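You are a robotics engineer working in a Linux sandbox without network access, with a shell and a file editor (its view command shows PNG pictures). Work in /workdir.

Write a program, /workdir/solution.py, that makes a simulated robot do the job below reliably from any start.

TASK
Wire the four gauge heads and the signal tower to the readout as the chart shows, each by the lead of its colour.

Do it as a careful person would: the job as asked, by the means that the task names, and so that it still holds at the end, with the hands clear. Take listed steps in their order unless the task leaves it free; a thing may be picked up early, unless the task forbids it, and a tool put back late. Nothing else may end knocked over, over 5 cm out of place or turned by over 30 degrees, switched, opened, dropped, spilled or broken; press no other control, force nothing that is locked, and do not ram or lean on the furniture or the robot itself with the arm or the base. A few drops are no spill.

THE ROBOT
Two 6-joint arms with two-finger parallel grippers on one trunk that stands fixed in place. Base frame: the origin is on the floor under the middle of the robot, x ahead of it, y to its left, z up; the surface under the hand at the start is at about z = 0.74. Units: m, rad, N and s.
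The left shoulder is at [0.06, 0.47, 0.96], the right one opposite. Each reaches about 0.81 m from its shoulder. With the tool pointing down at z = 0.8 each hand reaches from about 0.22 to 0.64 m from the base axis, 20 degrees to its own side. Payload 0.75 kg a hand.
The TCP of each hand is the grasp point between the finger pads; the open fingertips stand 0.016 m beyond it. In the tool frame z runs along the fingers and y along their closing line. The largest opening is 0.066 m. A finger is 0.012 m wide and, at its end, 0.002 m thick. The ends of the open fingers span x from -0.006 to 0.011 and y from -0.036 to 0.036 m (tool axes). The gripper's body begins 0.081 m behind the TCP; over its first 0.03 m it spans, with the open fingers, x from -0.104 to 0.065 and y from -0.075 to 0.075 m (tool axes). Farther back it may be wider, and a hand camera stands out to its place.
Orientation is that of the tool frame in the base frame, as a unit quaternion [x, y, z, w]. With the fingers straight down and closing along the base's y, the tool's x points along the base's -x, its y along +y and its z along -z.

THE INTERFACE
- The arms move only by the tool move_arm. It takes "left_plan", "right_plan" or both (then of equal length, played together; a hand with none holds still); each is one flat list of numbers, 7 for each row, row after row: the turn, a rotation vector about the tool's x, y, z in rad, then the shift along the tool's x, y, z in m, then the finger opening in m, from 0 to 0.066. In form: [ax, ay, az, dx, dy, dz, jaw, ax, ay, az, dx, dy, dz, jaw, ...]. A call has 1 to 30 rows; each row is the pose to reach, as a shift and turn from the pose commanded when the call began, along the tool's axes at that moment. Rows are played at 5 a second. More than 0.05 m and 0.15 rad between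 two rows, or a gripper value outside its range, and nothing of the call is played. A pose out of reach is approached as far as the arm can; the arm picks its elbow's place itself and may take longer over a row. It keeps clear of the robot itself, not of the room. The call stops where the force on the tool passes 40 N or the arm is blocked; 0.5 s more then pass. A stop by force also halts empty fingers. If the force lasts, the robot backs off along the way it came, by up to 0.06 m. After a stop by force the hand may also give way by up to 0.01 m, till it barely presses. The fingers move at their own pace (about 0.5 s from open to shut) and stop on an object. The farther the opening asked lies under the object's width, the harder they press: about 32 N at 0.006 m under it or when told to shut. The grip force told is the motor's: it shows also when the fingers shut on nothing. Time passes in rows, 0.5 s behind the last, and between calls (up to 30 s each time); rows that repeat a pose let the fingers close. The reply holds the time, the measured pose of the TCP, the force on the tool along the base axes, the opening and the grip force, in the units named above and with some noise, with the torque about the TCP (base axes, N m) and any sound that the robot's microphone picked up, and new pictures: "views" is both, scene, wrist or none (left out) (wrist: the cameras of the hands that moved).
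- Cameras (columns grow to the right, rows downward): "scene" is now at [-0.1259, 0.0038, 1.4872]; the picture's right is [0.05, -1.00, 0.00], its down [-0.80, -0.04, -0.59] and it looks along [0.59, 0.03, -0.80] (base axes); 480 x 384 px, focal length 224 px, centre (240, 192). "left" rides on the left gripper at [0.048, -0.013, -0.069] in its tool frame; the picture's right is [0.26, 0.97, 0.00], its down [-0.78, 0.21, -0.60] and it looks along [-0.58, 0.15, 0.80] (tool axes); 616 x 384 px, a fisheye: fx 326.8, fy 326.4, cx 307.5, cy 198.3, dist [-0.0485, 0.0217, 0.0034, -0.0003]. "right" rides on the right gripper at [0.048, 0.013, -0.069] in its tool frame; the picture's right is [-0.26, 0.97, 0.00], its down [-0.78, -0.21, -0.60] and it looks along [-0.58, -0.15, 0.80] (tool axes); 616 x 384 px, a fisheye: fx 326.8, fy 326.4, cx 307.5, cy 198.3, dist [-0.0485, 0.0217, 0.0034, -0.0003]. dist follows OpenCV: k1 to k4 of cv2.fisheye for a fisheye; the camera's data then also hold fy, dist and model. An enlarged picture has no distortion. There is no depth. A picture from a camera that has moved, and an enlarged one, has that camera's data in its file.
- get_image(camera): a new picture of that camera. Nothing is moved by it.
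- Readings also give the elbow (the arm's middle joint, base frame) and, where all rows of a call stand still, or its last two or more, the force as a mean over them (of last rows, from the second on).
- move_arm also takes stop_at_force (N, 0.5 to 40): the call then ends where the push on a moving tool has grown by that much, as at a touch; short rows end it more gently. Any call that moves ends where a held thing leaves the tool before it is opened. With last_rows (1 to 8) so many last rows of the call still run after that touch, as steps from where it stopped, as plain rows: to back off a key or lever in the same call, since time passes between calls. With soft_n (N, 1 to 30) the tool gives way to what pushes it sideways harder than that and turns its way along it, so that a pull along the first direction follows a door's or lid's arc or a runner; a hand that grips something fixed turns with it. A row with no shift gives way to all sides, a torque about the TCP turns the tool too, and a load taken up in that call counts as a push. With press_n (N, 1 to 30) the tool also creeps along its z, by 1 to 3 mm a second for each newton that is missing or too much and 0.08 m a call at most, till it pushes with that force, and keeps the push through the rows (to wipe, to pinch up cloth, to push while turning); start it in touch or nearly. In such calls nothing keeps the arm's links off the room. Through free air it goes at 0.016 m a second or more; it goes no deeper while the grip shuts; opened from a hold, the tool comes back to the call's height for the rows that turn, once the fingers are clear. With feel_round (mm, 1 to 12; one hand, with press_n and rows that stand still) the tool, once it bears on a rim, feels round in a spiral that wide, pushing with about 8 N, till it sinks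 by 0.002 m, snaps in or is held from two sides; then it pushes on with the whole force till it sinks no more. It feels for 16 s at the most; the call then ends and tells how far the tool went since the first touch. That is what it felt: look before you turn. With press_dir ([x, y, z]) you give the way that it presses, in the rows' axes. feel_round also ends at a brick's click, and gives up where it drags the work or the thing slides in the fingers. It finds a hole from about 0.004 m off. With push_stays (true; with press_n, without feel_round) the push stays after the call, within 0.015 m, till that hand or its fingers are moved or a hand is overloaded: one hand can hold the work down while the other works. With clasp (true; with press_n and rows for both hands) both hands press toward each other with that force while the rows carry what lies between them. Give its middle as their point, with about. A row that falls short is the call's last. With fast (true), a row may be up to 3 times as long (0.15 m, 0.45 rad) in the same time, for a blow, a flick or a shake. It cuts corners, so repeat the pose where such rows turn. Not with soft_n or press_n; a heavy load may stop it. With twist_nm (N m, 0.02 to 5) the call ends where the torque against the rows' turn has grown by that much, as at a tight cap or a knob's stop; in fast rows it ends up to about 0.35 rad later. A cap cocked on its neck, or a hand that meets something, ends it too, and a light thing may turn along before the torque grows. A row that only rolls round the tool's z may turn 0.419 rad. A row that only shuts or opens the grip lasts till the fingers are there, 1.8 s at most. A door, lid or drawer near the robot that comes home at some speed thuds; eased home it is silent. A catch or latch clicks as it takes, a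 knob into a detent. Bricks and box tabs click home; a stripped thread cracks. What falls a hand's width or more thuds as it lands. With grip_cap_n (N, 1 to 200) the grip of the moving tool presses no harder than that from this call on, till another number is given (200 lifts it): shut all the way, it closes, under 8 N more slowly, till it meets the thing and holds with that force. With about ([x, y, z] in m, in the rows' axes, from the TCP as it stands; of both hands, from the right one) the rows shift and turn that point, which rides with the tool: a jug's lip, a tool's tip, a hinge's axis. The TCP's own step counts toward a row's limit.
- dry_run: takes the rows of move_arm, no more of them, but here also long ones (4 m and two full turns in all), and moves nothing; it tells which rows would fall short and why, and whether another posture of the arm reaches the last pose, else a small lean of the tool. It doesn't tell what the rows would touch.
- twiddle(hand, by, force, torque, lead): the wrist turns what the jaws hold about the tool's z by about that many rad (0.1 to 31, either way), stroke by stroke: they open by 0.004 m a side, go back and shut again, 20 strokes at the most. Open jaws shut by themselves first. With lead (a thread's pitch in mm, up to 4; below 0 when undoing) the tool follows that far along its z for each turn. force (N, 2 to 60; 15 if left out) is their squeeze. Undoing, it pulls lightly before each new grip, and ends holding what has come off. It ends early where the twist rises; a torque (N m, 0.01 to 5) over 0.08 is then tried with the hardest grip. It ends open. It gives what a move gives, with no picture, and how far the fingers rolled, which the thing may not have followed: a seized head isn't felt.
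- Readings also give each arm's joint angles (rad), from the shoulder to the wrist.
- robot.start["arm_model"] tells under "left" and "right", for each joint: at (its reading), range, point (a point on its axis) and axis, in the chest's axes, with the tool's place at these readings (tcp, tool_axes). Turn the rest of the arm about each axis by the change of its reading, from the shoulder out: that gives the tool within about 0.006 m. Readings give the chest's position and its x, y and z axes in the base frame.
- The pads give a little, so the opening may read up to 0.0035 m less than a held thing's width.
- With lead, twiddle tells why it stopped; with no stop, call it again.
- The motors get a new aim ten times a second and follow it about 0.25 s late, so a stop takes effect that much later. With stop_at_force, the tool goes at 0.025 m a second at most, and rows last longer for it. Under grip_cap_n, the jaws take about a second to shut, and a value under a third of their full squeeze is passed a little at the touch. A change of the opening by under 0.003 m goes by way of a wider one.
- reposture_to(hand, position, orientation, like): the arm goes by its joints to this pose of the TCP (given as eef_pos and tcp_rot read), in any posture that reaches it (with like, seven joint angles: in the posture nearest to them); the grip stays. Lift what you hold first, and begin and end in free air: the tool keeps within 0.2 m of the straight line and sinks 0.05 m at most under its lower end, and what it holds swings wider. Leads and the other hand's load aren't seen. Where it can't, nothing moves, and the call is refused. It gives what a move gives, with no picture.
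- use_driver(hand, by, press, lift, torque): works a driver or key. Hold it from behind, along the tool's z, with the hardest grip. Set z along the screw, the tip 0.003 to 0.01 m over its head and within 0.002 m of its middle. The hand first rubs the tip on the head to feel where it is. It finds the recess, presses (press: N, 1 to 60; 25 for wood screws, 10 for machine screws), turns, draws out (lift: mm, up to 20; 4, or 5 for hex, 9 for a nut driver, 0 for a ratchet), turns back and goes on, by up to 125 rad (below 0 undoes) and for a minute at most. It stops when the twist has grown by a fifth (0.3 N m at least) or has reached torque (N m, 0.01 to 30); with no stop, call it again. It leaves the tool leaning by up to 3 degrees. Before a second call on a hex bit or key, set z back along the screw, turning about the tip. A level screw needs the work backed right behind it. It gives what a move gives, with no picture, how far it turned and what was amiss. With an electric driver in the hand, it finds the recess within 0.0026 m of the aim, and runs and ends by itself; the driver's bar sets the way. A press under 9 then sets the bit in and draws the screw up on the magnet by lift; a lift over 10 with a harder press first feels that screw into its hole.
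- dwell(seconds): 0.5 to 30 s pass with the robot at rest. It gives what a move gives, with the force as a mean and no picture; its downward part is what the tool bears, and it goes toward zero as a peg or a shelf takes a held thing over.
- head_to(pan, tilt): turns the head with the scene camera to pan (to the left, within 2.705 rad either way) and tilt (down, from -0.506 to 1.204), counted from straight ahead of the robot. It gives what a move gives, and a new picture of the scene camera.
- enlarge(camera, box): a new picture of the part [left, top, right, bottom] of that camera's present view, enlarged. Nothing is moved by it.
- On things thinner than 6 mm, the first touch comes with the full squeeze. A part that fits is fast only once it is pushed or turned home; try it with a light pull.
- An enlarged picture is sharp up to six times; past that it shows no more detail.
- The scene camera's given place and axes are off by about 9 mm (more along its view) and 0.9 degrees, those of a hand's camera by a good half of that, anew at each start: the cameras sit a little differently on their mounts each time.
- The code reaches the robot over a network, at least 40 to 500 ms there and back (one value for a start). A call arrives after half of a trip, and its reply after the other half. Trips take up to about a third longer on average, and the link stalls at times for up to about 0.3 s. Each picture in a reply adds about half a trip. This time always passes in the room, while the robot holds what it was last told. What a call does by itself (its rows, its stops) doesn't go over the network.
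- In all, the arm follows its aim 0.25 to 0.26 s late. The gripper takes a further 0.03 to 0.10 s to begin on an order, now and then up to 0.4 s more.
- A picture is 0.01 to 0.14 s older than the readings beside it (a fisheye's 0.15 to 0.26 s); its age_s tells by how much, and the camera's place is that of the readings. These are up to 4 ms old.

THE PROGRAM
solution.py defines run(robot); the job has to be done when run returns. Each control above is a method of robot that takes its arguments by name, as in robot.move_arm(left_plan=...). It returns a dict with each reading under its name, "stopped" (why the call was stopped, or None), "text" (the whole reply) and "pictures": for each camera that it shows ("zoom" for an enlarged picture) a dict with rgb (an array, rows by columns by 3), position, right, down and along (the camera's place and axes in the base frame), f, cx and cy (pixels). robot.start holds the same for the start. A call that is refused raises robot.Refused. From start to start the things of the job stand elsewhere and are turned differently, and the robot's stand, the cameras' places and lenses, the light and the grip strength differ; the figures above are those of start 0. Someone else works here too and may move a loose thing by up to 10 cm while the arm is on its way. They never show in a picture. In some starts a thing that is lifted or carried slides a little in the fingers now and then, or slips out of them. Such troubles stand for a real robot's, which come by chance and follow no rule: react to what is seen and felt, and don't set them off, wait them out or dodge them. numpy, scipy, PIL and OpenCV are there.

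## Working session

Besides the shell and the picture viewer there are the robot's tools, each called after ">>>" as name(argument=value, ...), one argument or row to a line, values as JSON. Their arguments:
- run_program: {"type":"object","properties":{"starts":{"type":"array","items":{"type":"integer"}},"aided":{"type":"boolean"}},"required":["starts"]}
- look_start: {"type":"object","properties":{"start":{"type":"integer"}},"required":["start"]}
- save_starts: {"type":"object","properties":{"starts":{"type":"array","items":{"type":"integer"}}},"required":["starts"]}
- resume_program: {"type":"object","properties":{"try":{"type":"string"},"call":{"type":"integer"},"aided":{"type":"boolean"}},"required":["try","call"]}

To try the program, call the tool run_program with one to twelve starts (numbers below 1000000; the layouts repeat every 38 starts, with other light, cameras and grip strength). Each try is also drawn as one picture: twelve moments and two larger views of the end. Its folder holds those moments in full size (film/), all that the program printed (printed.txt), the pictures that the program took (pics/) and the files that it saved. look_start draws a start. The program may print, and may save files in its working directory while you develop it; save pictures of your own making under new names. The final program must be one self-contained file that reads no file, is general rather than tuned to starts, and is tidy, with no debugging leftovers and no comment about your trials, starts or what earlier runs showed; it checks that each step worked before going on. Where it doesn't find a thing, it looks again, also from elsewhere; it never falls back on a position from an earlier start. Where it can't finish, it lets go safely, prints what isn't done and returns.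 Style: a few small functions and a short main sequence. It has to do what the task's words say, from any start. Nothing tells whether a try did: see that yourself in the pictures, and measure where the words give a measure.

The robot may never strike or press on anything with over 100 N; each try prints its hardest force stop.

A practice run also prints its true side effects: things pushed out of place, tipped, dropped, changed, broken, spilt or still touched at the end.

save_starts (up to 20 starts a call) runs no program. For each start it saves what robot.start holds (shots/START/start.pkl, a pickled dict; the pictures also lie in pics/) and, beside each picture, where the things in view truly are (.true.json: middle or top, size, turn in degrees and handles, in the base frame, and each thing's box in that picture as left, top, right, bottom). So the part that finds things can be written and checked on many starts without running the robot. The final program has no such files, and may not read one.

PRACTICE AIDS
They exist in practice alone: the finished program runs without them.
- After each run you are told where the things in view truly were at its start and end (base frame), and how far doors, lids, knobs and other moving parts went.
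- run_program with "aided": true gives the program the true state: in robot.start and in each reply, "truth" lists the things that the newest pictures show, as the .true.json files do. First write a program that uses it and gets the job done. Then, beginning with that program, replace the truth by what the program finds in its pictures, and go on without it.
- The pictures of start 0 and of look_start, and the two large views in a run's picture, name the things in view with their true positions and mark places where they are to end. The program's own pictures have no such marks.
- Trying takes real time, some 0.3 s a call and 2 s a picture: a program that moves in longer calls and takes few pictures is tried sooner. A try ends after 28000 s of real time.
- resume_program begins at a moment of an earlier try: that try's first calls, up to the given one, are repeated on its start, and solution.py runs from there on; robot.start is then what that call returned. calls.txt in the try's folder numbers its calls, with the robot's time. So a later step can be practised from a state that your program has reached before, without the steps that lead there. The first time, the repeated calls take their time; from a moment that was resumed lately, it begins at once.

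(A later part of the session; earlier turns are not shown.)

```bash
cd /workdir && cat src/a_geometry.py src/b_vision.py
```

```text
"""Wires the gauge heads and the signal tower to the readout as the chart shows.

Poses are 4x4 matrices in the base frame. A socket's frame lies in its mouth, x pointing
inward. A plug's frame lies in its front face, x along the pin, so the two coincide once the
plug is home. A hand's frame lies between the fingertips, x away from its camera, z up the fingers.
"""
import itertools
import re
from collections.abc import Callable
from contextlib import suppress
from dataclasses import dataclass
from functools import cache

import cv2
import numpy as np
from scipy.optimize import least_squares, linear_sum_assignment
from scipy.spatial.transform import Rotation

TABLE_Z = 0.74
SOCKET_Z = TABLE_Z + 0.03
PLATFORM_EDGE, PLATFORM_Z = 0.18, 0.835
PIN, BODY, BOOT, CABLE = 0.013, 0.028, 0.010, 0.45
PLUG_RADIUS, PORT_PITCH = 0.00735, 0.046
PORT_RING = ((0.0091, -1),)                # (radius, +1 if lighter inside) on the readout
HEAD_RING = ((0.0086, 1), (0.0064, -1))    # the same on a gauge head or the tower
HUES = {"red": 0, "yellow": 48, "green": 135, "blue": 218}
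COLOURS = (*HUES, "black")

# Shapes are boxes, each (low corner, high corner) in the frame of the socket.
READOUT_SHAPE = ((0, -0.125, -0.03), (0.12, 0.125, 0.09))
PLUG_SHAPE = ((-0.05, -0.008, -0.008), (0, 0.008, 0.008))
LOW_HEAD = [((0, -0.044, -0.03), (0.089, 0.044, 0.04)), ((0.02, -0.04, 0), (0.07, 0.04, 0.064)),
            ((0.037, -0.008, 0), (0.053, 0.008, 0.085))]
TALL_HEAD = LOW_HEAD[:2] + [((0.022, -0.021, 0), (0.088, 0.021, 0.118))]
HEAD_MIDDLE = (0.045, 0, 0)
TOWER = [((0, -0.029, -0.03), (0.089, 0.029, 0.04)), ((0.027, -0.018, 0), (0.063, 0.018, 0.118))]


class Setback(Exception):
    """A step did not work; the job goes on from a fresh look."""


# ---------------------------------------------------------------- geometry

def frame(turn=(0, 0, 0), place=(0, 0, 0)):
    result = np.eye(4)
    result[:3, :3] = cv2.Rodrigues(np.asarray(turn, float))[0]
    result[:3, 3] = place
    return result


def pose(x=0.0, y=0.0, z=0.0, yaw=0.0, roll=0.0, tilt=0.0):
    """Angles in degrees; a positive tilt raises the x axis."""
    turn = Rotation.from_euler("ZXY", [yaw, roll, -tilt], degrees=True)
    return frame(turn.as_rotvec(), (x, y, z))


def turn_of(matrix):
    return Rotation.from_matrix(matrix[:3, :3]).as_rotvec()


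def yaw_of(matrix):
    return np.degrees(np.arctan2(matrix[1, 0], matrix[0, 0]))


def apply(matrix, points):
    return np.asarray(points) @ matrix[:3, :3].T + matrix[:3, 3]


def distance(a, b):
    return np.linalg.norm(a[:3, 3] - b[:3, 3])


def unit(vectors):
    return vectors / (np.linalg.norm(vectors, axis=-1, keepdims=True) + 1e-12)


def lattice(xs, ys, zs=(0.0,)):
    return np.array(list(itertools.product(xs, ys, zs)), float)


def circles(*sections):
    """Points on circles about the x axis, each given as (x, radius)."""
    angles = np.linspace(0, 2 * np.pi, 72, endpoint=False)
    return np.vstack([np.stack([np.full(72, x), r * np.cos(angles), r * np.sin(angles)], 1)
                      for x, r in sections])


def levelled(matrix):
    return pose(*matrix[:3, 3], yaw_of(matrix))


def middle_of(plug):
    return apply(plug, (-BODY / 2, 0, 0))


def between(start, end, step):
    """Evenly spaced poses after start, up to end."""
    turn, shift = turn_of(inverse(start) @ end), (inverse(start) @ end)[:3, 3]
    count = int(max(np.linalg.norm(shift) / step, np.linalg.norm(turn) / 0.14)) + 1
    return [start @ frame(turn * k / count, shift * k / count) for k in range(1, count + 1)]


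def clearance(points, boxes):
    """The least distance from points to boxes, each (pose, low corner, high corner); below 0 inside."""
    least = np.inf
    for at, low, high in boxes:
        local = apply(inverse(at), points)
        beyond = np.maximum(low - local, local - high)
        gaps = np.linalg.norm(np.maximum(beyond, 0), axis=-1) + np.minimum(beyond.max(-1), 0)
        least = np.minimum(least, gaps.min(-1))
    return least


inverse = np.linalg.inv


# ---------------------------------------------------------------- pictures

def given_pose(picture):
    result = frame(place=picture["position"])
    axes = np.array([picture["right"], picture["down"], picture["along"]]).T
    result[:3, :3] = Rotation.from_matrix(axes).as_matrix()
    return result


class View:
    """A picture with its lens and the pose of its camera."""

    def __init__(self, picture, camera):
        self.rgb = np.asarray(picture["rgb"], np.float32)
        self.camera = camera
        self.focal = np.array([picture["f"], picture.get("fy", picture["f"])])
        self.centre = np.array([picture["cx"], picture["cy"]]) - 0.5
        self.fisheye = picture["dist"] if picture.get("model") == "fisheye" else None

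    def stretch(self, angle):
        return np.polyval([*self.fisheye[::-1], 1], angle ** 2)

    def project(self, points):
        local = apply(inverse(self.camera), points)
        across, depth = local[..., :2], local[..., 2:]
        if self.fisheye is None:
            return self.centre + self.focal * across / np.maximum(depth, 1e-3)
        angle = np.arctan2(np.linalg.norm(across, axis=-1, keepdims=True), depth)
        return self.centre + self.focal * unit(across) * angle * self.stretch(angle)

    def rays(self, pixels):
        """Unit directions in the camera's frame."""
        flat = (np.asarray(pixels) - self.centre) / self.focal
        radius = np.linalg.norm(flat, axis=-1, keepdims=True)
        angle = np.arctan(radius)
        if self.fisheye is not None:
            for _ in range(8):
                angle = radius / self.stretch(angle)
        return np.concatenate([unit(flat) * np.sin(angle), np.cos(angle)], -1)

    def on_level(self, pixel, z):
        ray = self.camera[:3, :3] @ self.rays(pixel)
        return self.camera[:3, 3] + ray * (z - self.camera[2, 3]) / min(ray[2], -1e-3)

    def plane(self, corner, right, down, size):
        """The picture as it lies on a plane; right and down are the steps of one pixel."""
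        columns, rows = np.meshgrid(np.arange(size[0]), np.arange(size[1]))
        points = corner + columns[..., None] * np.array(right) + rows[..., None] * np.array(down)
        return cv2.remap(self.rgb, self.project(points).astype(np.float32), None, cv2.INTER_LINEAR)


def sample(image, pixels):
    return cv2.remap(image, pixels.astype(np.float32), None, cv2.INTER_LINEAR,
                     borderMode=cv2.BORDER_REPLICATE)


def blur(image, sigma):
    return cv2.GaussianBlur(image.astype(np.float32), (0, 0), sigma)


def ramp(values, zero, one):
    return np.clip((values - zero) / (one - zero), 0, 1).astype(np.float32)


def morph(mask, operation, size):
    kernel = cv2.getStructuringElement(cv2.MORPH_ELLIPSE, (size, size))
    return cv2.morphologyEx(mask.astype(np.uint8), operation, kernel) > 0


def blobs(mask):
    """The label image, and (label, left, top, width, height, area) of each connected part."""
    count, labels, stats, _ = cv2.connectedComponentsWithStats(mask.astype(np.uint8))
    return labels, [(k, *stats[k]) for k in range(1, count)]


def likeness(rgb, colour):
    """From 0 to 1: how much each pixel looks like a lead of that colour."""
    hue, saturation, value = cv2.split(cv2.cvtColor(rgb, cv2.COLOR_RGB2HSV))
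    strength = saturation * value / (value + 6)
    if colour == "black":
        return ramp(value / (np.percentile(value[::4, ::4], 93) + 1), 0.62, 0.2) * ramp(strength, 0.5, 0.33)
    off = np.abs((hue - HUES[colour] + 180) % 360 - 180)
    floor = 0.45 if colour == "yellow" else 0.33
    return ramp(strength, floor, floor + 0.28) * ramp(off, 32, 22)


# ---------------------------------------------------------------- fitting shapes to edges

def outline(view, at, corners, count=72):
    """Points round the silhouette of a convex shape, and their outward normals in the picture."""
    pixels = view.project(apply(at, corners))
    ring = cv2.convexHull(pixels.astype(np.float32), returnPoints=False).ravel()
    ring = np.append(ring, ring[0])
    walked = np.r_[0, np.cumsum(np.linalg.norm(np.diff(pixels[ring], axis=0), axis=1))]
    stops = np.linspace(0, walked[-1], count, endpoint=False)
    points = np.stack([np.interp(stops, walked, corners[ring, k]) for k in range(3)], 1)
    pixels = view.project(apply(at, points))
    normals = unit((np.roll(pixels, -1, 0) - np.roll(pixels, 1, 0))[:, ::-1] * (1, -1))
    return points, normals * np.sign(np.sum(normals * (pixels - pixels.mean(0))))


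def search_shape(view, parts, guess, spread, scale):
    """The change of pose, in units of spread, that gives the most contrast across the outlines."""
    rng = np.random.default_rng(0)
    edges = [(*outline(view, guess, corners, 36), blur(field, max(0.6, 0.0005 * scale)))
             for corners, field in parts]
    best = np.zeros((1, 6))
    for width, count in ((1.2, 4000), (0.35, 1500), (0.12, 1000)):
        tries = best[np.arange(count) % len(best)] + rng.normal(0, width, (count, 6))
        tries[:len(best)] = best
        tries *= spread > 0
        turns = Rotation.from_rotvec(tries[:, :3] * spread[:3]).as_matrix()
        score = -0.003 * np.sum(tries ** 2, 1)
        for points, normals, field in edges:
            moved = points @ turns.transpose(0, 2, 1) + (tries[:, 3:] * spread[3:])[:, None]
            pixels, step = view.project(apply(guess, moved)), normals * max(1.2, 0.001 * scale)
            contrast = sample(field, pixels - step) - sample(field, pixels + step)
            score += np.clip(contrast, -0.1, 0.6).mean(1) / len(edges)
        best = tries[np.argsort(-score)[:20]]
    return best[0]


def nearest_edges(field, pixels, normals, reach):
    """How far along each normal the field falls most steeply, and by how much it falls there."""
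    steps = np.linspace(-reach, reach, 41)
    line = pixels[:, None] + normals[:, None] * steps[:, None]
    fall = sample(field, line - normals[:, None]) - sample(field, line + normals[:, None])
    peak = np.argmax(np.sqrt(np.maximum(fall, 0)) * (1 - 0.3 * (steps / reach) ** 2), 1)
    for _ in range(4):
        near = np.clip(peak[:, None] + (-1, 0, 1), 0, 40)
        peak = np.clip(peak + np.argmax(np.take_along_axis(fall, near, 1), 1) - 1, 0, 40)
    return steps[peak], fall[np.arange(len(peak)), peak] * (peak % 40 > 0)


def fit_shape(view, parts, guess, spread):
    """Fits convex parts, each (corners, field that is high inside it), near a guessed pose.

    spread holds the doubt about the guess: three turns and three shifts in its own axes.
    Returns the pose and the share of the outline that lies on an edge.
    """
    spread = np.array(spread, float)
    scale = view.focal[0] / distance(view.camera, guess)
    tolerance = max(0.5, 0.00022 * scale)

    def placed(change):
        return guess @ frame(*np.split(change * spread, 2))

    change = search_shape(view, parts, guess, spread, scale)
    fields = [blur(field, max(0.5, 0.00008 * scale)) for _, field in parts]
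    for reach in (0.0014, 0.001, 0.001, 0.0007, 0.0007, 0.0006, 0.0006):
        normal, pull, found = np.eye(6), -change, []
        for (corners, _), field in zip(parts, fields):
            points, normals = outline(view, placed(change), corners)
            pixels = view.project(apply(placed(change), points))
            miss, fall = nearest_edges(field, pixels, normals, max(2.0, reach * scale))
            nudged = [view.project(apply(placed(change + d), points)) for d in np.eye(6) * 1e-3]
            slopes = np.sum((np.array(nudged) - pixels) * normals, 2) * 1e3
            weight = np.clip(fall / 0.08 - 0.4, 0, 1) / (1 + (miss / tolerance) ** 2)
            weighted = slopes * weight / tolerance ** 2
            normal, pull = normal + weighted @ slopes.T, pull + weighted @ miss
            found.append((fall > 0.05) & (np.abs(miss) < 1.6 * tolerance))
        change = change + np.linalg.solve(normal, pull)
    return placed(change), np.mean(found)


def fit_ring(view, ring, guess, spread):
    grey = view.rgb.mean(2)
    around = sample(grey, view.project(apply(guess, circles((0, 0.004), (0, 0.008), (0, 0.012))))[None])
    grey = grey / (np.percentile(around, 95) + 5)
    return fit_shape(view, [(circles((0, r)), sign * grey) for r, sign in ring], guess, spread)


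def fit_plug(view, colour, guess, spread):
    bevel = 0.0007
    body = circles((0, PLUG_RADIUS - bevel), (-bevel, PLUG_RADIUS),
                   (bevel - BODY, PLUG_RADIUS), (-BODY, PLUG_RADIUS - bevel))
    boot = circles((-BODY, 0.0051), (-BODY - BOOT, 0.0032))
    dark = -0.6 * np.log(view.rgb.max(2) + 12)
    field = dark if colour == "black" else likeness(view.rgb, colour)
    return fit_shape(view, [(body, field), (boot, dark)], guess, spread)


# ---------------------------------------------------------------- sockets, labels and the chart

@dataclass(eq=False)
class Socket:
    at: np.ndarray
    ring: tuple
    word: np.ndarray
    shape: list
    colour: str = ""
    done: bool = False
    lost: bool = False             # it may have moved since it was last seen
    origin: np.ndarray = None      # where it stood before it was shoved
    patience: int = 8              # how many more shoves it is worth


def ring_marks(view):
    """(kind of ring, middle pixel, long diameter) of all that is shaped like a socket's ring."""
    grey = blur(view.rgb.mean(2), 0.5)
    ground = cv2.medianBlur(np.clip(grey, 0, 255).astype(np.uint8), 61) + 2.0
    ratio = cv2.resize(grey / ground, None, fx=2, fy=2, interpolation=cv2.INTER_CUBIC)
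    masks = [(HEAD_RING, ratio > level) for level in (1.5, 1.25, 1.8, 1.05, 0.85)]
    masks += [(PORT_RING, ratio < level) for level in (0.7, 0.55, 0.85)]
    marks = []
    for ring, mask in masks:
        contours, links = cv2.findContours(mask.astype(np.uint8), cv2.RETR_CCOMP, cv2.CHAIN_APPROX_NONE)
        for k, contour in enumerate(contours):
            if links[0, k, 3] >= 0 or not 45 < len(contour) < 400:
                continue
            middle, (short, long), angle = cv2.fitEllipse(contour)
            local = (contour[:, 0] - middle) @ frame((0, 0, np.radians(angle)))[:2, :2]
            if not short > 0.3 * long or np.std(np.linalg.norm(2 * local / (short, long), axis=1)) > 0.05:
                continue
            pixel = np.array(middle) / 2 - 0.25
            if all(np.linalg.norm(pixel - other) > 5 or long / 2 > 1.2 * size for _, other, size in marks):
                marks.append((ring, pixel, long / 2))
    return marks


def word_image(ink, shortest):
    """The letters in a patch of ink, levelled and scaled to one size; None if there are none."""
    ink = np.clip(ink / (np.percentile(ink, 99) + 1e-6), 0, 1).astype(np.float32)
    labels, parts = blobs(ink > 0.5)
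    letters = np.isin(labels, [k for k, x, y, w, h, area in parts
                               if h >= shortest and area > 0.2 * w * h and min(x, y) > 0
                               and x + w < ink.shape[1] and y + h < ink.shape[0]])
    rows, columns = np.nonzero(letters)
    if len(rows) < 3 * shortest ** 2:
        return None
    slope = min(np.linspace(-0.3, 0.3, 61),
                key=lambda s: np.ptp(np.percentile(rows - s * columns, (3, 97))))
    top, bottom = np.percentile(rows - slope * columns, (2, 98))
    left, right = np.percentile(columns, (0.3, 99.7))
    x, y = np.meshgrid(left + (right - left) * np.linspace(-0.03, 1.03, 120),
                       top + (bottom - top) * np.linspace(-0.1, 1.1, 24))
    return blur(sample(ink, np.dstack([x, y + slope * x])), 1.0)


def word_match(a, b):
    scores = []
    for slant in np.linspace(-0.4, 0.4, 9):
        shear = np.array([[1, slant, 3 - 12 * slant], [0, 1, 1]])
        scores.append(cv2.matchTemplate(cv2.warpAffine(a, shear, (126, 26)), b, cv2.TM_CCOEFF_NORMED).max())
    return max(scores)


def read_label(view, at, ring):
    half, step = (0.025 if ring is PORT_RING else 0.05), 0.0004
    grey = view.plane(apply(at, (0, half, 0.036)), -step * at[:3, 1], (0, 0, -step),
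                      (int(2 * half / step), 72)).mean(2)
    operation = cv2.MORPH_BLACKHAT if ring is PORT_RING else cv2.MORPH_TOPHAT
    return word_image(cv2.morphologyEx(grey, operation, np.ones((17, 17), np.uint8)), 10)


def shape_behind(view, at):
    """The shape of a socket's device, by what stands on its housing."""
    lamp, arm, housing = (sample(view.rgb, view.project(apply(at, points))[None]) + 1 for points in (
        lattice((0.045,), (-0.008, 0, 0.008), np.linspace(0.06, 0.11, 8)),
        lattice((0.07, 0.075, 0.08), (-0.01, -0.008, 0.008, 0.01), (0.075, 0.08)),
        lattice((0.005, 0.01), (-0.025, -0.02, 0.02, 0.025), (0.04,))))
    if sum(likeness(lamp, colour).mean() for colour in ("red", "green")) > 0.5:
        return TOWER
    warmth = [np.median(rgb[..., 0] / rgb[..., 2]) for rgb in (arm, housing)]
    return LOW_HEAD if warmth[0] > 1.3 * warmth[1] else TALL_HEAD


def find_sockets(view):
    """The empty sockets that show clearly, from left to right."""
    fits, sockets = [], []
    for ring, pixel, diameter in ring_marks(view):
        place = view.on_level(pixel, SOCKET_Z)
        size = diameter / view.focal[0] * np.linalg.norm(place - view.camera[:3, 3])
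        if 0.014 < size < 0.025 and 0.3 < place[0] < 0.8 and abs(place[1]) < 0.7:
            fits += [(*fit_ring(view, ring, pose(*place, yaw), (0, 0, 0.25, 0.001, 0.001, 0)), ring)
                     for yaw in (-20, 20)]
    for at, found, ring in sorted(fits, key=lambda fit: -fit[1]):
        hole = sample(view.rgb, view.project(apply(at, circles((0, 0.003))))[None])
        if (found > 0.72 and abs(yaw_of(at)) < 65 and all(distance(at, other.at) > 0.02 for other in sockets)
                and (hole.mean() < 60 or all(likeness(hole, colour).mean() < 0.5 for colour in HUES))):
            sockets.append(Socket(at, ring, read_label(view, at, ring), shape_behind(view, at)))
    return sorted((socket for socket in sockets if socket.word is not None), key=lambda socket: -socket.at[1, 3])


def facing(left, right):
    """The pose midway between two sockets of one face."""
    (x, y, _), middle = (left.at - right.at)[:3, 3], (left.at + right.at)[:3, 3] / 2
    return left.at if left is right else pose(*middle, np.degrees(np.arctan2(-x, y)))


def find_ports(view, sockets):
    """The readout's row of sockets, filled in where a lead covers a part of a ring."""
    rings = [socket for socket in sockets if socket.ring is PORT_RING]
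    pairs = [(a, b) for a, b in zip(rings, rings[1:]) if abs(distance(a.at, b.at) - PORT_PITCH) < 0.006]
    if not pairs:
        return []
    left, right = pairs[len(pairs) // 2]
    fits = [fit_ring(view, PORT_RING, facing(left, right) @ pose(y=-k * distance(left.at, right.at)),
                     (0, 0, 0.02, 0.002, 0.002, 0)) for k in np.arange(-3.5, 4)]
    row = max((fits[k:k + len(COLOURS)] for k in range(4)), key=lambda row: sum(found for _, found in row))
    ports = [Socket(at, PORT_RING, read_label(view, at, PORT_RING), []) for at, found in row if found > 0.5]
    return [port for port in ports if port.word is not None]


def chart_word(grey, end, length, span):
    """The word beside one end of a drawn lead; span is how far it may reach, in lead lengths."""
    x, y = np.meshgrid(np.arange(*sorted((0, span)), 0.004), np.arange(-0.16, 0.12, 0.004))
    patch = blur(sample(grey, end + x[..., None] * length + y[..., None] * (0, length[0])), 1.2)
    ink = cv2.morphologyEx(patch, cv2.MORPH_BLACKHAT, np.ones((21, 21), np.uint8))
    for line in ((1, 41), (41, 1)):
        ink -= cv2.morphologyEx(ink, cv2.MORPH_OPEN, np.ones(line, np.uint8))
    return word_image(cv2.morphologyEx(ink, cv2.MORPH_OPEN, np.ones((3, 3), np.uint8)), 12)


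def read_chart(view, readout):
    """For each colour whose row shows: the words at the two ends of its drawn lead."""
    step = 0.0008
    rgb = view.plane(apply(readout, (0.2, 0.4, 0.36)), -step * readout[:3, 1], (0, 0, -step), (1000, 500))
    grey, rows = rgb.mean(2), {}
    for colour in COLOURS:
        mask = morph(likeness(rgb, colour) > 0.5, cv2.MORPH_OPEN, 3)
        labels, parts = blobs(mask)
        for k, _, _, width, height, area in parts:
            if not (100 < width < 280 and height < 0.45 * width and area < 0.08 * width ** 2):
                continue
            knobs, ends = blobs(morph(labels == k, cv2.MORPH_OPEN, 11))
            ends = sorted(tuple(np.argwhere(knobs == end[0]).mean(0)[::-1]) for end in ends)
            if len(ends) != 2 or ends[1][0] - ends[0][0] < 0.7 * width:
                continue
            middle, length = np.mean(ends, 0), 1.15 * np.subtract(ends[1], ends[0])
            words = (chart_word(grey, middle - length / 2, length, -0.85),
                     chart_word(grey, middle + length / 2, length, 0.47))
            if all(word is not None for word in words):
                rows[colour] = words
    return rows


# ---------------------------------------------------------------- leads on the bench

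class TopView:
    """Where each colour of lead shows on the bench, from above, at a pixel a millimetre."""

    CORNER = np.array([0.1, -0.7, TABLE_Z + PLUG_RADIUS])

    def __init__(self, view, boxes):
        rgb = view.plane(self.CORNER, (0.001, 0, 0), (0, 0.001, 0), (700, 1400))
        hidden = np.zeros(rgb.shape[:2], np.uint8)
        eye = view.camera[:3, 3]
        for at, low, high in boxes:
            rays = apply(at, lattice(*zip(low, high))) - eye
            shadow = eye + rays * (self.CORNER[2] - eye[2]) / np.minimum(rays[:, 2:], -0.01)
            cv2.fillConvexPoly(hidden, cv2.convexHull(self.pixels(shadow).astype(np.int32)), 1)
        middle = rgb[350:1050:4, 120:380:4].reshape(-1, 3)
        wood = np.median(middle[middle[:, 0] >= 0.6 * np.percentile(middle[:, 0], 97)], 0) + 1
        red, green, blue = cv2.split((blur(rgb, 0.8) + 2) / wood)
        self.bare = ramp(np.abs(np.log(blue / red)), 0.2, 0.1) * ramp(green, 0.2, 0.3)
        labels, parts = blobs(morph(morph(self.bare > 0.5, cv2.MORPH_OPEN, 5), cv2.MORPH_CLOSE, 9))
        self.inland = morph(np.isin(labels, [part[0] for part in parts if part[5] > 9000]), cv2.MORPH_CLOSE, 31)
        self.maps = {colour: likeness(rgb, colour) for colour in HUES}
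        grey = (1 - self.bare) * (1 - np.max(list(self.maps.values()), 0)) * (hidden == 0)
        self.maps["black"], self.metal = grey * ramp(green, 0.65, 0.5), grey * ramp(green, 0.45, 0.6)
        self.clutter = np.max(list(self.maps.values()), 0)

    def pixels(self, points):
        return (points[..., :2] - self.CORNER[:2]) * 1000

    def mean(self, image, at, points):
        return float(sample(image, self.pixels(apply(at, points))[None]).mean())

    def plug_scores(self, colour, middles, yaw):
        own, turn = self.maps[colour], pose(yaw=yaw)[:2, :2]
        pattern = ((own, 1.0, range(-12, 13, 4), (-6, -3, 3, 6)),
                   (own, -0.5, range(-12, 13, 6), (-11, 11)),
                   (own, -0.3, (-21, -18, 18, 21), (-8, 8)),
                   (own, -0.4, (19, 22, 25), (-1, 1)),
                   (self.bare, 0.5, range(-24, 25, 12), (-13, 13)),
                   (self.metal, 0.3, (17, 20, 23), (-1, 1)),
                   (self.maps["black"], 0.3, (-22, -20, -18), (-2, 0, 2)),
                   (own, 0.2, (-34, -31, -28), (0,)))
        return sum(weight * sample(image, middles[:, None] + lattice(xs, ys)[:, :2] @ turn.T).mean(1)
                   for image, weight, xs, ys in pattern)

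    def plugs(self, colour):
        """Poses of the plugs of one colour, the clearest first."""
        thick = morph(morph(self.maps[colour] > 0.4, cv2.MORPH_CLOSE, 7), cv2.MORPH_OPEN, 7)
        middles = np.argwhere(thick & (self.inland | (colour != "black")))[:30000, ::-1]
        if not len(middles):
            return []
        yaws = np.arange(-180, 180, 5)
        scores = np.array([self.plug_scores(colour, middles, yaw) for yaw in yaws])
        found = []
        while scores.max() > 1.6:
            turn, k = np.unravel_index(scores.argmax(), scores.shape)
            found.append(pose(*(self.CORNER + (*middles[k] / 1000, 0)), yaws[turn]) @ pose(BODY / 2))
            scores[:, np.linalg.norm(middles - middles[k], axis=1) < 14] = 0
        return found


@dataclass(eq=False)
class Plug:
    at: np.ndarray
    colour: str
    top: TopView
```

```bash
cd /workdir && cat src/c_arm.py src/d_calibration.py src/e_bench.py
```

```text
# ---------------------------------------------------------------- an arm

FINGERTIP = frame((0, np.pi, 0), (0.0075, 0, 0.0165))      # the hand's frame in the tool's
STICTION = np.array([3.5, 12, 7, 4, 4, 2]) * 1e-3           # rad that a joint trails its aim
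STIFFNESS = np.array([66, 200, 235, 52, 110, 9])            # N m a rad
REACH = 0.6                                                 # from the shoulder to the wrist
WIDE, AJAR, SHUT = 0.066, 0.029, 0.0


@cache
def hand_points(opening):
    """Points on the fingers, the gripper's body, its cameras and the wrist."""
    parts = [lattice((-0.012, 0.025), np.linspace(-0.075, 0.075, 11), (0.09, 0.118)),
             lattice((0.045, 0.065, 0.085, 0.105), (-0.025, 0, 0.025), (0.115, 0.155)),
             lattice((-0.058, -0.041), (-0.027, 0, 0.027), (0.08, 0.105)),
             lattice((-0.035, 0.035), (-0.035, 0.035), (0.16, 0.2, 0.25))]
    for height in (0, 0.008, 0.016, 0.025, 0.035, 0.045, 0.055, 0.065, 0.078):
        grown = min(height, 0.065)
        side = opening / 2 + 0.002 + 0.28 * grown
        parts.append(lattice(np.linspace(-0.31 * grown, 0.009 + 0.41 * grown, 4), (-side, side), (height,)))
    return np.vstack(parts)


class Arm:
    """An arm with soft joints whose readings are off by errors that calibration finds."""

    def __init__(self, robot, side):
        model, chest = robot.start["arm_model"][side], np.array(robot.start["chest position"])
        axes, points, self.rest, self.limits = (np.delete(model[key], 2, 0)
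                                                for key in ("axis", "point", "at", "range"))
        self.axes, self.points = unit(axes), points + chest
        self.tool_at_rest = frame(turn_of(np.transpose(model["tool_axes"])), model["tcp"] + chest)
        self.robot, self.side, self.sign = robot, side, 1 if side == "left" else -1
        self.take(robot.start)
        self.aim, self.jaw = self.tool, WIDE
        self.mount = inverse(self.tool @ FINGERTIP) @ given_pose(robot.start["pictures"][side])
        self.errors = np.zeros(12)                           # joint offsets, base shift, camera turn
        self.lags = np.array([-STICTION, STICTION])          # when turning back, and forth

    def chain(self, angles):
        """The tool's pose at these angles, and its Jacobian."""
        link, axes, points = np.eye(4), [], []
        for axis, point, angle in zip(self.axes, self.points, angles - self.rest):
            axes.append(link[:3, :3] @ axis)
            points.append(apply(link, point))
            joint = frame(axis * angle)
            joint[:3, 3] = point - joint[:3, :3] @ point
            link = link @ joint
        tool = link @ self.tool_at_rest
        return tool, np.hstack([axes, np.cross(axes, tool[:3, 3] - points)]).T

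    def unchain(self, goal, angles):
        for _ in range(25):
            tool, jacobian = self.chain(angles)
            miss = np.r_[turn_of(goal[:3, :3] @ tool[:3, :3].T), goal[:3, 3] - tool[:3, 3]]
            if np.abs(miss).max() < 1e-5:
                break
            step = np.linalg.solve(jacobian.T @ jacobian + 1e-5 * np.eye(6), jacobian.T @ miss)
            angles = angles + step * min(1, 0.5 / np.abs(step).max())
        return angles

    def hand_at(self, angles):
        return frame(place=self.errors[6:9]) @ self.chain(angles + self.errors[:6])[0] @ FINGERTIP

    def camera_at(self, angles):
        return self.hand_at(angles) @ frame(self.errors[9:]) @ self.mount

    def angles_for(self, hand, near):
        tool = frame(place=-self.errors[6:9]) @ hand @ inverse(FINGERTIP)
        return self.unchain(tool, near + self.errors[:6]) - self.errors[:6]

    def wrist(self, hand):
        """The way from the shoulder to the wrist."""
        return apply(hand, (0.0075, 0, 0.216)) - self.points[1]

    def posture(self, hand):
        """Joint angles well within the arm's range that put the hand there, or None."""
        wrist = self.wrist(hand)
        if not 0.12 < np.linalg.norm(wrist) < REACH + 0.01:
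            return None
        heading = np.arctan2(wrist[1], wrist[0]) * self.axes[0, 2]
        angles = np.array([heading, 0.4, 1.2, 0, 1.3, 0])
        tool, jacobian = self.chain(angles)
        angles[5] = turn_of(hand @ inverse(tool @ FINGERTIP)) @ jacobian[:3, 5]
        angles = (self.angles_for(hand, angles) + np.pi) % (2 * np.pi) - np.pi
        within = np.all((angles > self.limits[:, 0] + 0.05) & (angles < self.limits[:, 1] - 0.05))
        easy = angles[2] > 0.25 and abs(angles[3]) < 2 and angles[4] > 0.2
        return angles if within and easy and distance(self.hand_at(angles), hand) < 0.001 else None

    @property
    def hand(self):
        return self.hand_at(self.angles)

    @property
    def holding(self):
        return self.jaw == SHUT and self.opening > 0.001

    def take(self, reply):
        self.tool = frame(Rotation.from_quat(reply[self.side + "_tcp_rot"]).as_rotvec(),
                          reply[self.side + "_eef_pos"])
        self.angles = self.unchain(self.tool, np.delete(reply[self.side + "_joint angles"], 2))
        self.opening, self.force = reply[self.side + "_opening"], np.array(reply[self.side + "_force"])
        self.clicked = bool(re.search(r"heard:.*(snap|click)", reply.get("text", "")))

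    def play(self, rows):
        plan = [float(value) for row in rows for value in (*turn_of(row), *row[:3, 3], self.jaw)]
        reply = self.robot.move_arm(**{self.side + "_plan": plan})
        self.take(reply)
        self.aim = frame(turn_of(self.aim @ rows[-1]), apply(self.aim, rows[-1][:3, 3]))
        if reply["stopped"] or "commanded pose is now" in reply["text"]:
            self.aim = self.tool
            raise Setback(f"the {self.side} arm fell short ({reply['stopped']})")

    def send(self, postures):
        """Aims the joints at each posture in turn."""
        aims = [self.aim]
        for angles in postures:
            aims += between(aims[-1], self.chain(angles)[0], 0.048)
        aims = aims[1:] + aims[-1:]
        for first in range(0, len(aims), 30):
            self.play(inverse(self.aim) @ aims[first:first + 30])

    def follow(self, path, learn=0.0, push=(0, 0, 0)):
        """Moves the hand along poses; each joint is led by its lag, and by what a push asks of it."""
        postures = [self.angles]
        for hand in path:
            postures.append(self.angles_for(hand, postures[-1]))
        forth = np.clip((postures[-1] - postures[-2]) / 0.003 + 0.5, 0, 1)
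        tool, jacobian = self.chain(postures[-1] + self.errors[:6])
        strain = jacobian.T @ np.r_[np.cross(tool[:3, :3] @ FINGERTIP[:3, 3], push), push] / STIFFNESS
        self.send(np.array(postures[1:]) + self.lags[0] * (1 - forth) + self.lags[1] * forth + strain)
        gain = learn * np.array([0.7, 1, 0.8, 0.5, 0.5, 0.5]) * np.where([forth < 0.25, forth > 0.75], 1, 0.4)
        self.lags = np.sort(np.clip(self.lags + gain * (postures[-1] - self.angles), -0.04, 0.04), 0)

    def go(self, hand, learn=0.0):
        self.follow(between(self.hand, hand, 0.02), learn)

    def grip(self, opening):
        self.jaw = opening
        self.play([np.eye(4)] * 3)

    def look(self):
        return View(self.robot.get_image(camera=self.side)["pictures"][self.side], self.camera_at(self.angles))

    def look_at(self, point, width):
        """An enlarged picture, that many metres wide, round a point."""
        view = View(self.robot.start["pictures"][self.side], self.camera_at(self.angles))
        half = min(view.focal[0] * width / 2 / np.linalg.norm(point - view.camera[:3, 3]), 150)
        middle = np.clip(view.project(point), half, np.array(view.rgb.shape[1::-1]) - half)
        reply = self.robot.enlarge(camera=self.side, box=np.r_[middle - half, middle + half].round().tolist())
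        return View(reply["pictures"]["zoom"], view.camera)


# ---------------------------------------------------------------- calibration

ARM_DOUBT = np.r_[np.radians([1, 1, 1, 3, 3, 3]), [0.005] * 3, np.radians([0.5] * 3)]
HEAD_DOUBT = np.r_[np.radians([0.8] * 3), 0.007, 0.007, 0.018]
VIEWPOINTS = ((-0.18, 0.06, 0.19, -10, -10, 38), (-0.12, 0.0, 0.11, 0, -20, 30),
              (-0.13, 0.03, 0.12, 40, -10, 25), (-0.10, 0.05, 0.17, 65, 0, 12),
              (-0.12, 0.15, 0.08, 0, 10, 20), (-0.12, 0.24, 0.12, 10, -15, 15),
              (-0.12, 0.12, 0.12, -45, 0, 30), (-0.10, 0.13, 0.17, -75, 0, 20),
              (-0.19, 0.05, 0.06, -30, 0, 18))


def centre_mount(arm, views):
    """Shifts the hand camera's place so that the open fingertips lie where it sees them."""
    grey = np.max([blur(view.rgb.mean(2), 0.7) for view in views], 0)
    labels, parts = blobs(grey < 0.6 * np.median(grey[:80]))
    fingers = np.isin(labels, [k for k, _, top, _, height, _ in parts if top + height == len(grey)])
    rays = views[0].rays(np.argwhere(fingers)[:, ::-1]) @ arm.mount[:3, :3].T
    rays, eye = rays / -rays[:, 2:], arm.mount[:3, 3]
    x, y, _ = (eye + rays * eye[2]).T
    tips = [rays[np.argmin(np.where(side * y > 0, x + 0.5 * side * y, 1))] for side in (1, -1)]
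    seen_from = -np.mean(tips, 0) * arm.opening / (tips[0][1] - tips[1][1])
    if np.linalg.norm(seen_from - eye) < 0.025:
        arm.mount[:3, 3] = seen_from


def match_rings(view, marks, sockets, doubt):
    """(ray in the camera, socket) for the marks that one small turn of the camera explains."""
    seen = view.rays([pixel for _, pixel, _ in marks])
    places = apply(inverse(view.camera), [socket.at[:3, 3] for socket in sockets])
    expected, sizes = unit(places), 0.018 * view.focal[0] / np.linalg.norm(places, axis=1)
    pairs = np.array([(m, s) for m, (ring, _, size) in enumerate(marks) for s, socket in enumerate(sockets)
                      if ring is socket.ring and 0.7 < size / sizes[s] < 1.4
                      and np.linalg.norm(seen[m] - expected[s]) < 3 * doubt])
    best, most = [], 1.0
    for two in itertools.combinations(pairs, 2):
        m, s = np.transpose(two)
        if m[0] != m[1] and s[0] != s[1]:
            turn = Rotation.align_vectors(expected[s], seen[m])[0]
            miss = np.linalg.norm(turn.apply(seen[pairs[:, 0]]) - expected[pairs[:, 1]], axis=1) / 0.03
            score = np.maximum(1 - miss ** 2, 0).sum() - 0.2 * (turn.magnitude() / doubt) ** 2
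            if score > most:
                best, most = pairs[miss < 1], score
    return [(seen[m], sockets[s]) for m, s in best]


def adjust(bench, sightings):
    """Fits the errors of the arms and of the scene camera to (arm, angles, matched rings)."""
    rays = apply(inverse(bench.camera), [socket.at[:3, 3] for socket in bench.sockets])
    doubts = np.r_[HEAD_DOUBT, ARM_DOUBT, ARM_DOUBT]

    def misses(scaled):
        bench.camera_error, bench.arms[0].errors, bench.arms[1].errors = np.split(scaled * doubts, (6, 18))
        camera = bench.camera
        for socket, ray in zip(bench.sockets, rays @ camera[:3, :3].T):
            socket.at[:3, 3] = camera[:3, 3] + ray * (SOCKET_Z - camera[2, 3]) / ray[2]
        found = [(distance(a.at, b.at) - PORT_PITCH) / 0.0003 for a, b in zip(bench.ports, bench.ports[1:])]
        for arm, angles, matches in sightings:
            into_camera = inverse(arm.camera_at(angles))
            for ray, socket in matches:
                found.extend((unit(apply(into_camera, socket.at[:3, 3])) - ray) / 0.005)
        return np.r_[scaled, np.arcsinh(found)]

    start = np.r_[bench.camera_error, bench.arms[0].errors, bench.arms[1].errors] / doubts
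    misses(start + least_squares(lambda step: misses(start + step), 0 * start, method="lm", ftol=1e-3).x)


def calibrate(bench):
    """Each hand looks at the sockets from several sides, which shows how its readings are off."""
    sightings = []
    adjust(bench, sightings)
    bench.align_ports(bench.ports)
    for arm, port in zip(bench.arms, (bench.ports[0], bench.ports[-1])):
        mirror = (1, arm.sign, 1, arm.sign, arm.sign, 1)
        hands = [port.at @ pose(*np.multiply(viewpoint, mirror)) for viewpoint in VIEWPOINTS]
        shots = [(angles, view := arm.look(), ring_marks(view)) for angles in bench.tour(arm, hands)]
        centre_mount(arm, [view for _, view, _ in shots])
        known = 0
        for angles, view, marks in sorted(shots, key=lambda shot: -len(shot[2])):
            view.camera = arm.camera_at(angles)
            matches = match_rings(view, marks, bench.sockets, 0.03 if known else 0.09) if marks else []
            if len(matches) >= (2 if known else 5):
                known += 1
                sightings.append((arm, angles, matches))
                adjust(bench, sightings)
        if known < 3:
            raise Setback(f"the {arm.side} hand saw too few sockets")


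# ---------------------------------------------------------------- the bench

TABLE = (np.eye(4), (0, -1, 0), (1, 1, TABLE_Z))
PLATFORM = (np.eye(4), (-0.3, -0.8, 0.6), (PLATFORM_EDGE, 0.8, PLATFORM_Z))


class Bench:
    """The arms, the sockets and what the scene camera last saw."""

    def __init__(self, robot):
        self.robot = robot
        self.arms = [Arm(robot, "left"), Arm(robot, "right")]
        self.overview = robot.head_to(pan=0, tilt=0.9)["pictures"]["scene"]
        self.camera_error = np.zeros(6)
        self.ports, self.heads, self.plugs = [], [], []
        self.readout = self.top = None

    @property
    def camera(self):
        return given_pose(self.overview) @ frame(*np.split(self.camera_error, 2))

    @property
    def sockets(self):
        return self.ports + self.heads

    def empty(self, colour):
        return [socket for socket in self.sockets if socket.colour == colour and not socket.done]

    def loose(self, colour):
        return [plug for plug in self.plugs if plug.colour == colour]

    def devices(self, moved=()):
        """Boxes round the devices; moved gives the poses of those heads that are to stand elsewhere."""
        places = {head: head.at for head in self.heads} | dict(moved)
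        boxes = [(at, *box) for head, at in places.items() for box in head.shape]
        return boxes if self.readout is None else [(self.readout, *READOUT_SHAPE), *boxes]

    def obstacles(self, moved=()):
        return [PLATFORM, *self.devices(moved), *((s.at, *PLUG_SHAPE) for s in self.sockets if s.done)]

    def photograph(self, far_point):
        """A sharp picture of the bench up to a point, put together from enlargements."""
        self.overview = self.robot.get_image(camera="scene")["pictures"]["scene"]
        whole, tile = View(self.overview, self.camera), np.array([80, 64])
        corners = whole.project([(0.2, 0.5, TABLE_Z), (0.2, -0.5, TABLE_Z), far_point])
        counts = np.ceil(np.ptp(corners, axis=0) / tile).astype(int)
        first = np.array([corners[:2, 0].mean(), corners[:2, 1].mean()]) - counts * tile * (0.5, 1)
        first = np.clip(first.astype(int), 0, whole.rgb.shape[1::-1] - counts * tile)
        pictures, tiles = [], []
        for left, top in first + lattice(*map(range, counts))[:, :2].astype(int) * tile:
            box = np.r_[left, top, (left, top) + tile]
            pictures.append(self.robot.enlarge(camera="scene", box=box.tolist())["pictures"]["zoom"])
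            rgb = pictures[-1]["rgb"].astype(np.float32)
            small = cv2.resize(rgb, tile, interpolation=cv2.INTER_AREA).sum(2) + 1
            gains = whole.rgb[box[1]:box[3], box[0]:box[2]].sum(2) / small
            tiles.append(rgb * np.median(gains[small >= small.mean()]))
        rgb = np.hstack([np.vstack(column) for column in np.split(np.array(tiles), counts[0])])
        return View({**pictures[0], "rgb": rgb}, self.camera)

    def travel(self, arm, goal, lowest=0.9, load=np.zeros((0, 3))):
        """Takes the hand to a pose by the shortest way that keeps clear of things."""
        start, last = arm.hand, arm.posture(goal)
        if last is None:
            raise Setback(f"out of the {arm.side} arm's reach")
        points, boxes = np.vstack([hand_points(max(arm.opening, arm.jaw)), load]), self.obstacles()
        turns = [arm.hand_at(angles) for angles in np.linspace(arm.angles, last, 9)]
        turning = 8 * max(np.linalg.norm(turn_of(inverse(a) @ b)) for a, b in zip(turns, turns[1:]))
        step = 0.03 if len(load) else 0.044

        def way(height, back):
            up, over = (frame(place=(0, 0, max(0, height - end[2, 3]))) @ end for end in (start, goal))
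            leave, arrive = up[:3, 3] - (back, 0, 0), over[:3, 3] - back * levelled(goal)[:3, 0]
            count = int(max(np.linalg.norm(arrive - leave) / step, turning / 0.125)) + 2
            across = [frame(turn_of(arm.hand_at(angles)), place) for angles, place
                      in zip(np.linspace(arm.angles, last, count), np.linspace(leave, arrive, count))]
            stops = [start, up, *across, over, goal]
            return [hand for a, b in zip(stops, stops[1:]) if np.abs(a - b).max() > 1e-3
                    for hand in between(a, b, step)] or [goal]

        def cost(path):
            crowding = sum(max(0, 1 - clearance(apply(hand, points), boxes) / 0.015) ** 3 for hand in path)
            overreach = 30 * max(0, max(np.linalg.norm(arm.wrist(hand)) for hand in path) - REACH)
            return crowding + overreach + sum(distance(a, b) for a, b in zip([start] + path, path))

        arm.follow(min((way(lowest + rise, back) for rise in (0, 0.03, 0.06, 0.1, 0.14)
                        for back in (0, 0.04, 0.09)), key=cost), learn=0.8)
        if distance(arm.hand, goal) > 0.025:
            raise Setback(f"the {arm.side} hand did not arrive")

    def park(self, arm):
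        self.travel(arm, pose(0.28, 0.5 * arm.sign, 1.03), 0.93)

    def tour(self, arm, hands, until=bool):
        """Halts at each of those poses that the hand can safely take, then parks it."""
        arm.jaw = WIDE
        for hand in hands:
            free = clearance(apply(hand, hand_points(WIDE)), self.obstacles()) > 0.025
            if not until() and free and arm.posture(hand) is not None:
                self.travel(arm, hand, 0.88)
                yield arm.angles
        self.park(arm)

    def align_ports(self, seen):
        """Places the readout and all its sockets by those that were seen."""
        sides = {port: PORT_PITCH * ((len(self.ports) - 1) / 2 - k) for k, port in enumerate(self.ports)}
        self.readout = levelled(facing(seen[0], seen[-1])) @ pose(y=-(sides[seen[0]] + sides[seen[-1]]) / 2)
        for port, side in sides.items():
            port.at = self.readout @ pose(y=side)

    def recognise(self, found):
        """Takes sockets that were seen empty for known ones, by label and place; returns the others."""
        scores = np.array([[word_match(new.word, old.word) + 0.5 * (distance(new.at, old.at) < 0.02 + 0.02 * old.lost)
                            - distance(new.at, old.at) - (new.ring is not old.ring)
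                            for old in self.sockets] for new in found]).reshape(-1, len(self.sockets))
        seen = {self.sockets[old]: found[new] for new, old in zip(*linear_sum_assignment(scores, maximize=True))
                if scores[new, old] > 0.68}
        for socket, sight in seen.items():
            socket.at, socket.done, socket.lost = sight.at, False, False
        if seen.keys() & self.ports:
            self.align_ports([port for port in self.ports if port in seen])
        return [sight for sight in found if sight not in seen.values()]

    def survey(self):
        """Looks where the sockets and the loose plugs are now, and which sockets are empty."""
        view = self.photograph((max(s.at[0, 3] for s in self.sockets) + 0.03, 0, SOCKET_Z + 0.04))
        self.recognise(find_sockets(view))
        self.plugs = []
        self.top = self.note_plugs(view)

    def note_plugs(self, view):
        top = TopView(view, [PLATFORM, *self.devices()])
        for colour in filter(self.empty, COLOURS):
            known = [(s.at, 0.026) for s in self.sockets if s.done and s.colour == colour]
            known += [(plug.at, 0.014) for plug in self.loose(colour)]
            taken = [(view.on_level(view.project(middle_of(at)), TopView.CORNER[2]), reach) for at, reach in known]
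            fresh = [at for at in top.plugs(colour)
                     if all(np.linalg.norm(middle_of(at) - place) > reach for place, reach in taken)
                     and clearance(middle_of(at)[None], self.devices()) > 0.002]
            for at in fresh[:2 - len(taken)]:
                at = fit_plug(view, colour, at, (0, 0, 0.06, 0.0015, 0.0015, 0))[0]
                self.plugs.append(Plug(at, colour, top))
        return top


def assign_colours(bench, chart):
    for end, sockets in enumerate((bench.heads, bench.ports)):
        scores = [[word_match(chart[colour][end], socket.word) if colour in chart else 0.6
                   for colour in COLOURS] for socket in sockets]
        for k, colour in zip(*linear_sum_assignment(scores, maximize=True)):
            sockets[k].colour = COLOURS[colour]


def search_heads(bench):
    """Looks with the hand cameras for the sockets of heads that the scene camera does not show."""
    def complete():
        return sum(not head.lost for head in bench.heads) >= len(COLOURS)

    lost = [head.at for head in bench.heads if head.lost]
    for arm in sorted(bench.arms, key=lambda arm: -arm.sign * (lost[0][1, 3] if lost else -1)):
        own = sorted((head for head in bench.heads if arm.sign * (head.at - bench.readout)[1, 3] > 0),
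                     key=lambda head: -arm.sign * head.at[1, 3])
        places = lost + [head.at @ pose(x, y) for x, y in ((0.12, 0), (0, 0.11), (0, -0.11)) for head in own]
        hands = [place @ pose(yaw=yaw * arm.sign) @ pose(-0.11, 0, 0.155, tilt=22)
                 for place in places for yaw in (-45, -20, 40)]
        if not complete():
            for _ in bench.tour(arm, hands, until=complete):
                found = find_sockets(arm.look_at(apply(arm.hand, (0.045, 0, -0.185)), 0.24))
                fresh = [socket for socket in bench.recognise([s for s in found if s.ring is HEAD_RING])
                         if clearance(apply(socket.at, [HEAD_MIDDLE]), bench.devices()) > 0.02]
                bench.heads += fresh[:len(COLOURS) - len(bench.heads)]
    for head in bench.heads:
        head.lost = False


def search_chart(bench, chart):
    """Reads further rows of the chart with the hand cameras."""
    for arm in bench.arms:
        hands = [bench.readout @ pose(-0.03, side * arm.sign, 0.27, -100 * side * arm.sign, 0, 55)
                 for side in (0.05, 0.15)]
        if len(chart) < len(COLOURS) - 1:
            for _ in bench.tour(arm, hands):
                view = arm.look_at(apply(bench.readout, (0.2, 0, 0.16)), 0.4)
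                chart = read_chart(view, bench.readout) | chart
    return chart


def search_plugs(bench, colour):
    """Looks along the bench with the hand cameras, beginning where most of that lead shows."""
    def complete():
        return len(bench.loose(colour)) >= len(bench.empty(colour))

    shown = (bench.top.maps[colour] * bench.top.inland)[:, :350].sum(1) + 1e-6
    near = TopView.CORNER[1] + np.average(np.arange(len(shown)), weights=shown) / 1000
    for arm in sorted(bench.arms, key=lambda arm: -arm.sign * near):
        hands = [pose(0.29, y * arm.sign, 0.9, -90 * arm.sign)
                 for y in sorted((0.08, 0.2, 0.32, 0.44, 0.56), key=lambda y: abs(y - 0.05 - arm.sign * near))]
        if not complete():
            for _ in bench.tour(arm, hands, until=complete):
                bench.note_plugs(arm.look())


def read_station(bench):
    """Finds the sockets, and from the chart which colour of lead each is to get."""
    for arm in bench.arms:
        bench.park(arm)
    view = bench.photograph((0.85, 0, 1.05))
    sockets = find_sockets(view)
    bench.ports, bench.heads = find_ports(view, sockets), [s for s in sockets if s.ring is HEAD_RING]
    if len(bench.ports) != len(COLOURS) or not bench.heads:
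        raise Setback("the readout's sockets are not all in view")
    calibrate(bench)
    bench.align_ports(bench.ports)
    view.camera = bench.camera
    chart = search_chart(bench, read_chart(view, bench.readout))
    if len(chart) < len(COLOURS) - 1:
        raise Setback("the chart could not be read")
    search_heads(bench)
    assign_colours(bench, chart)
    bench.heads = [head for head in bench.heads if head.colour]
```

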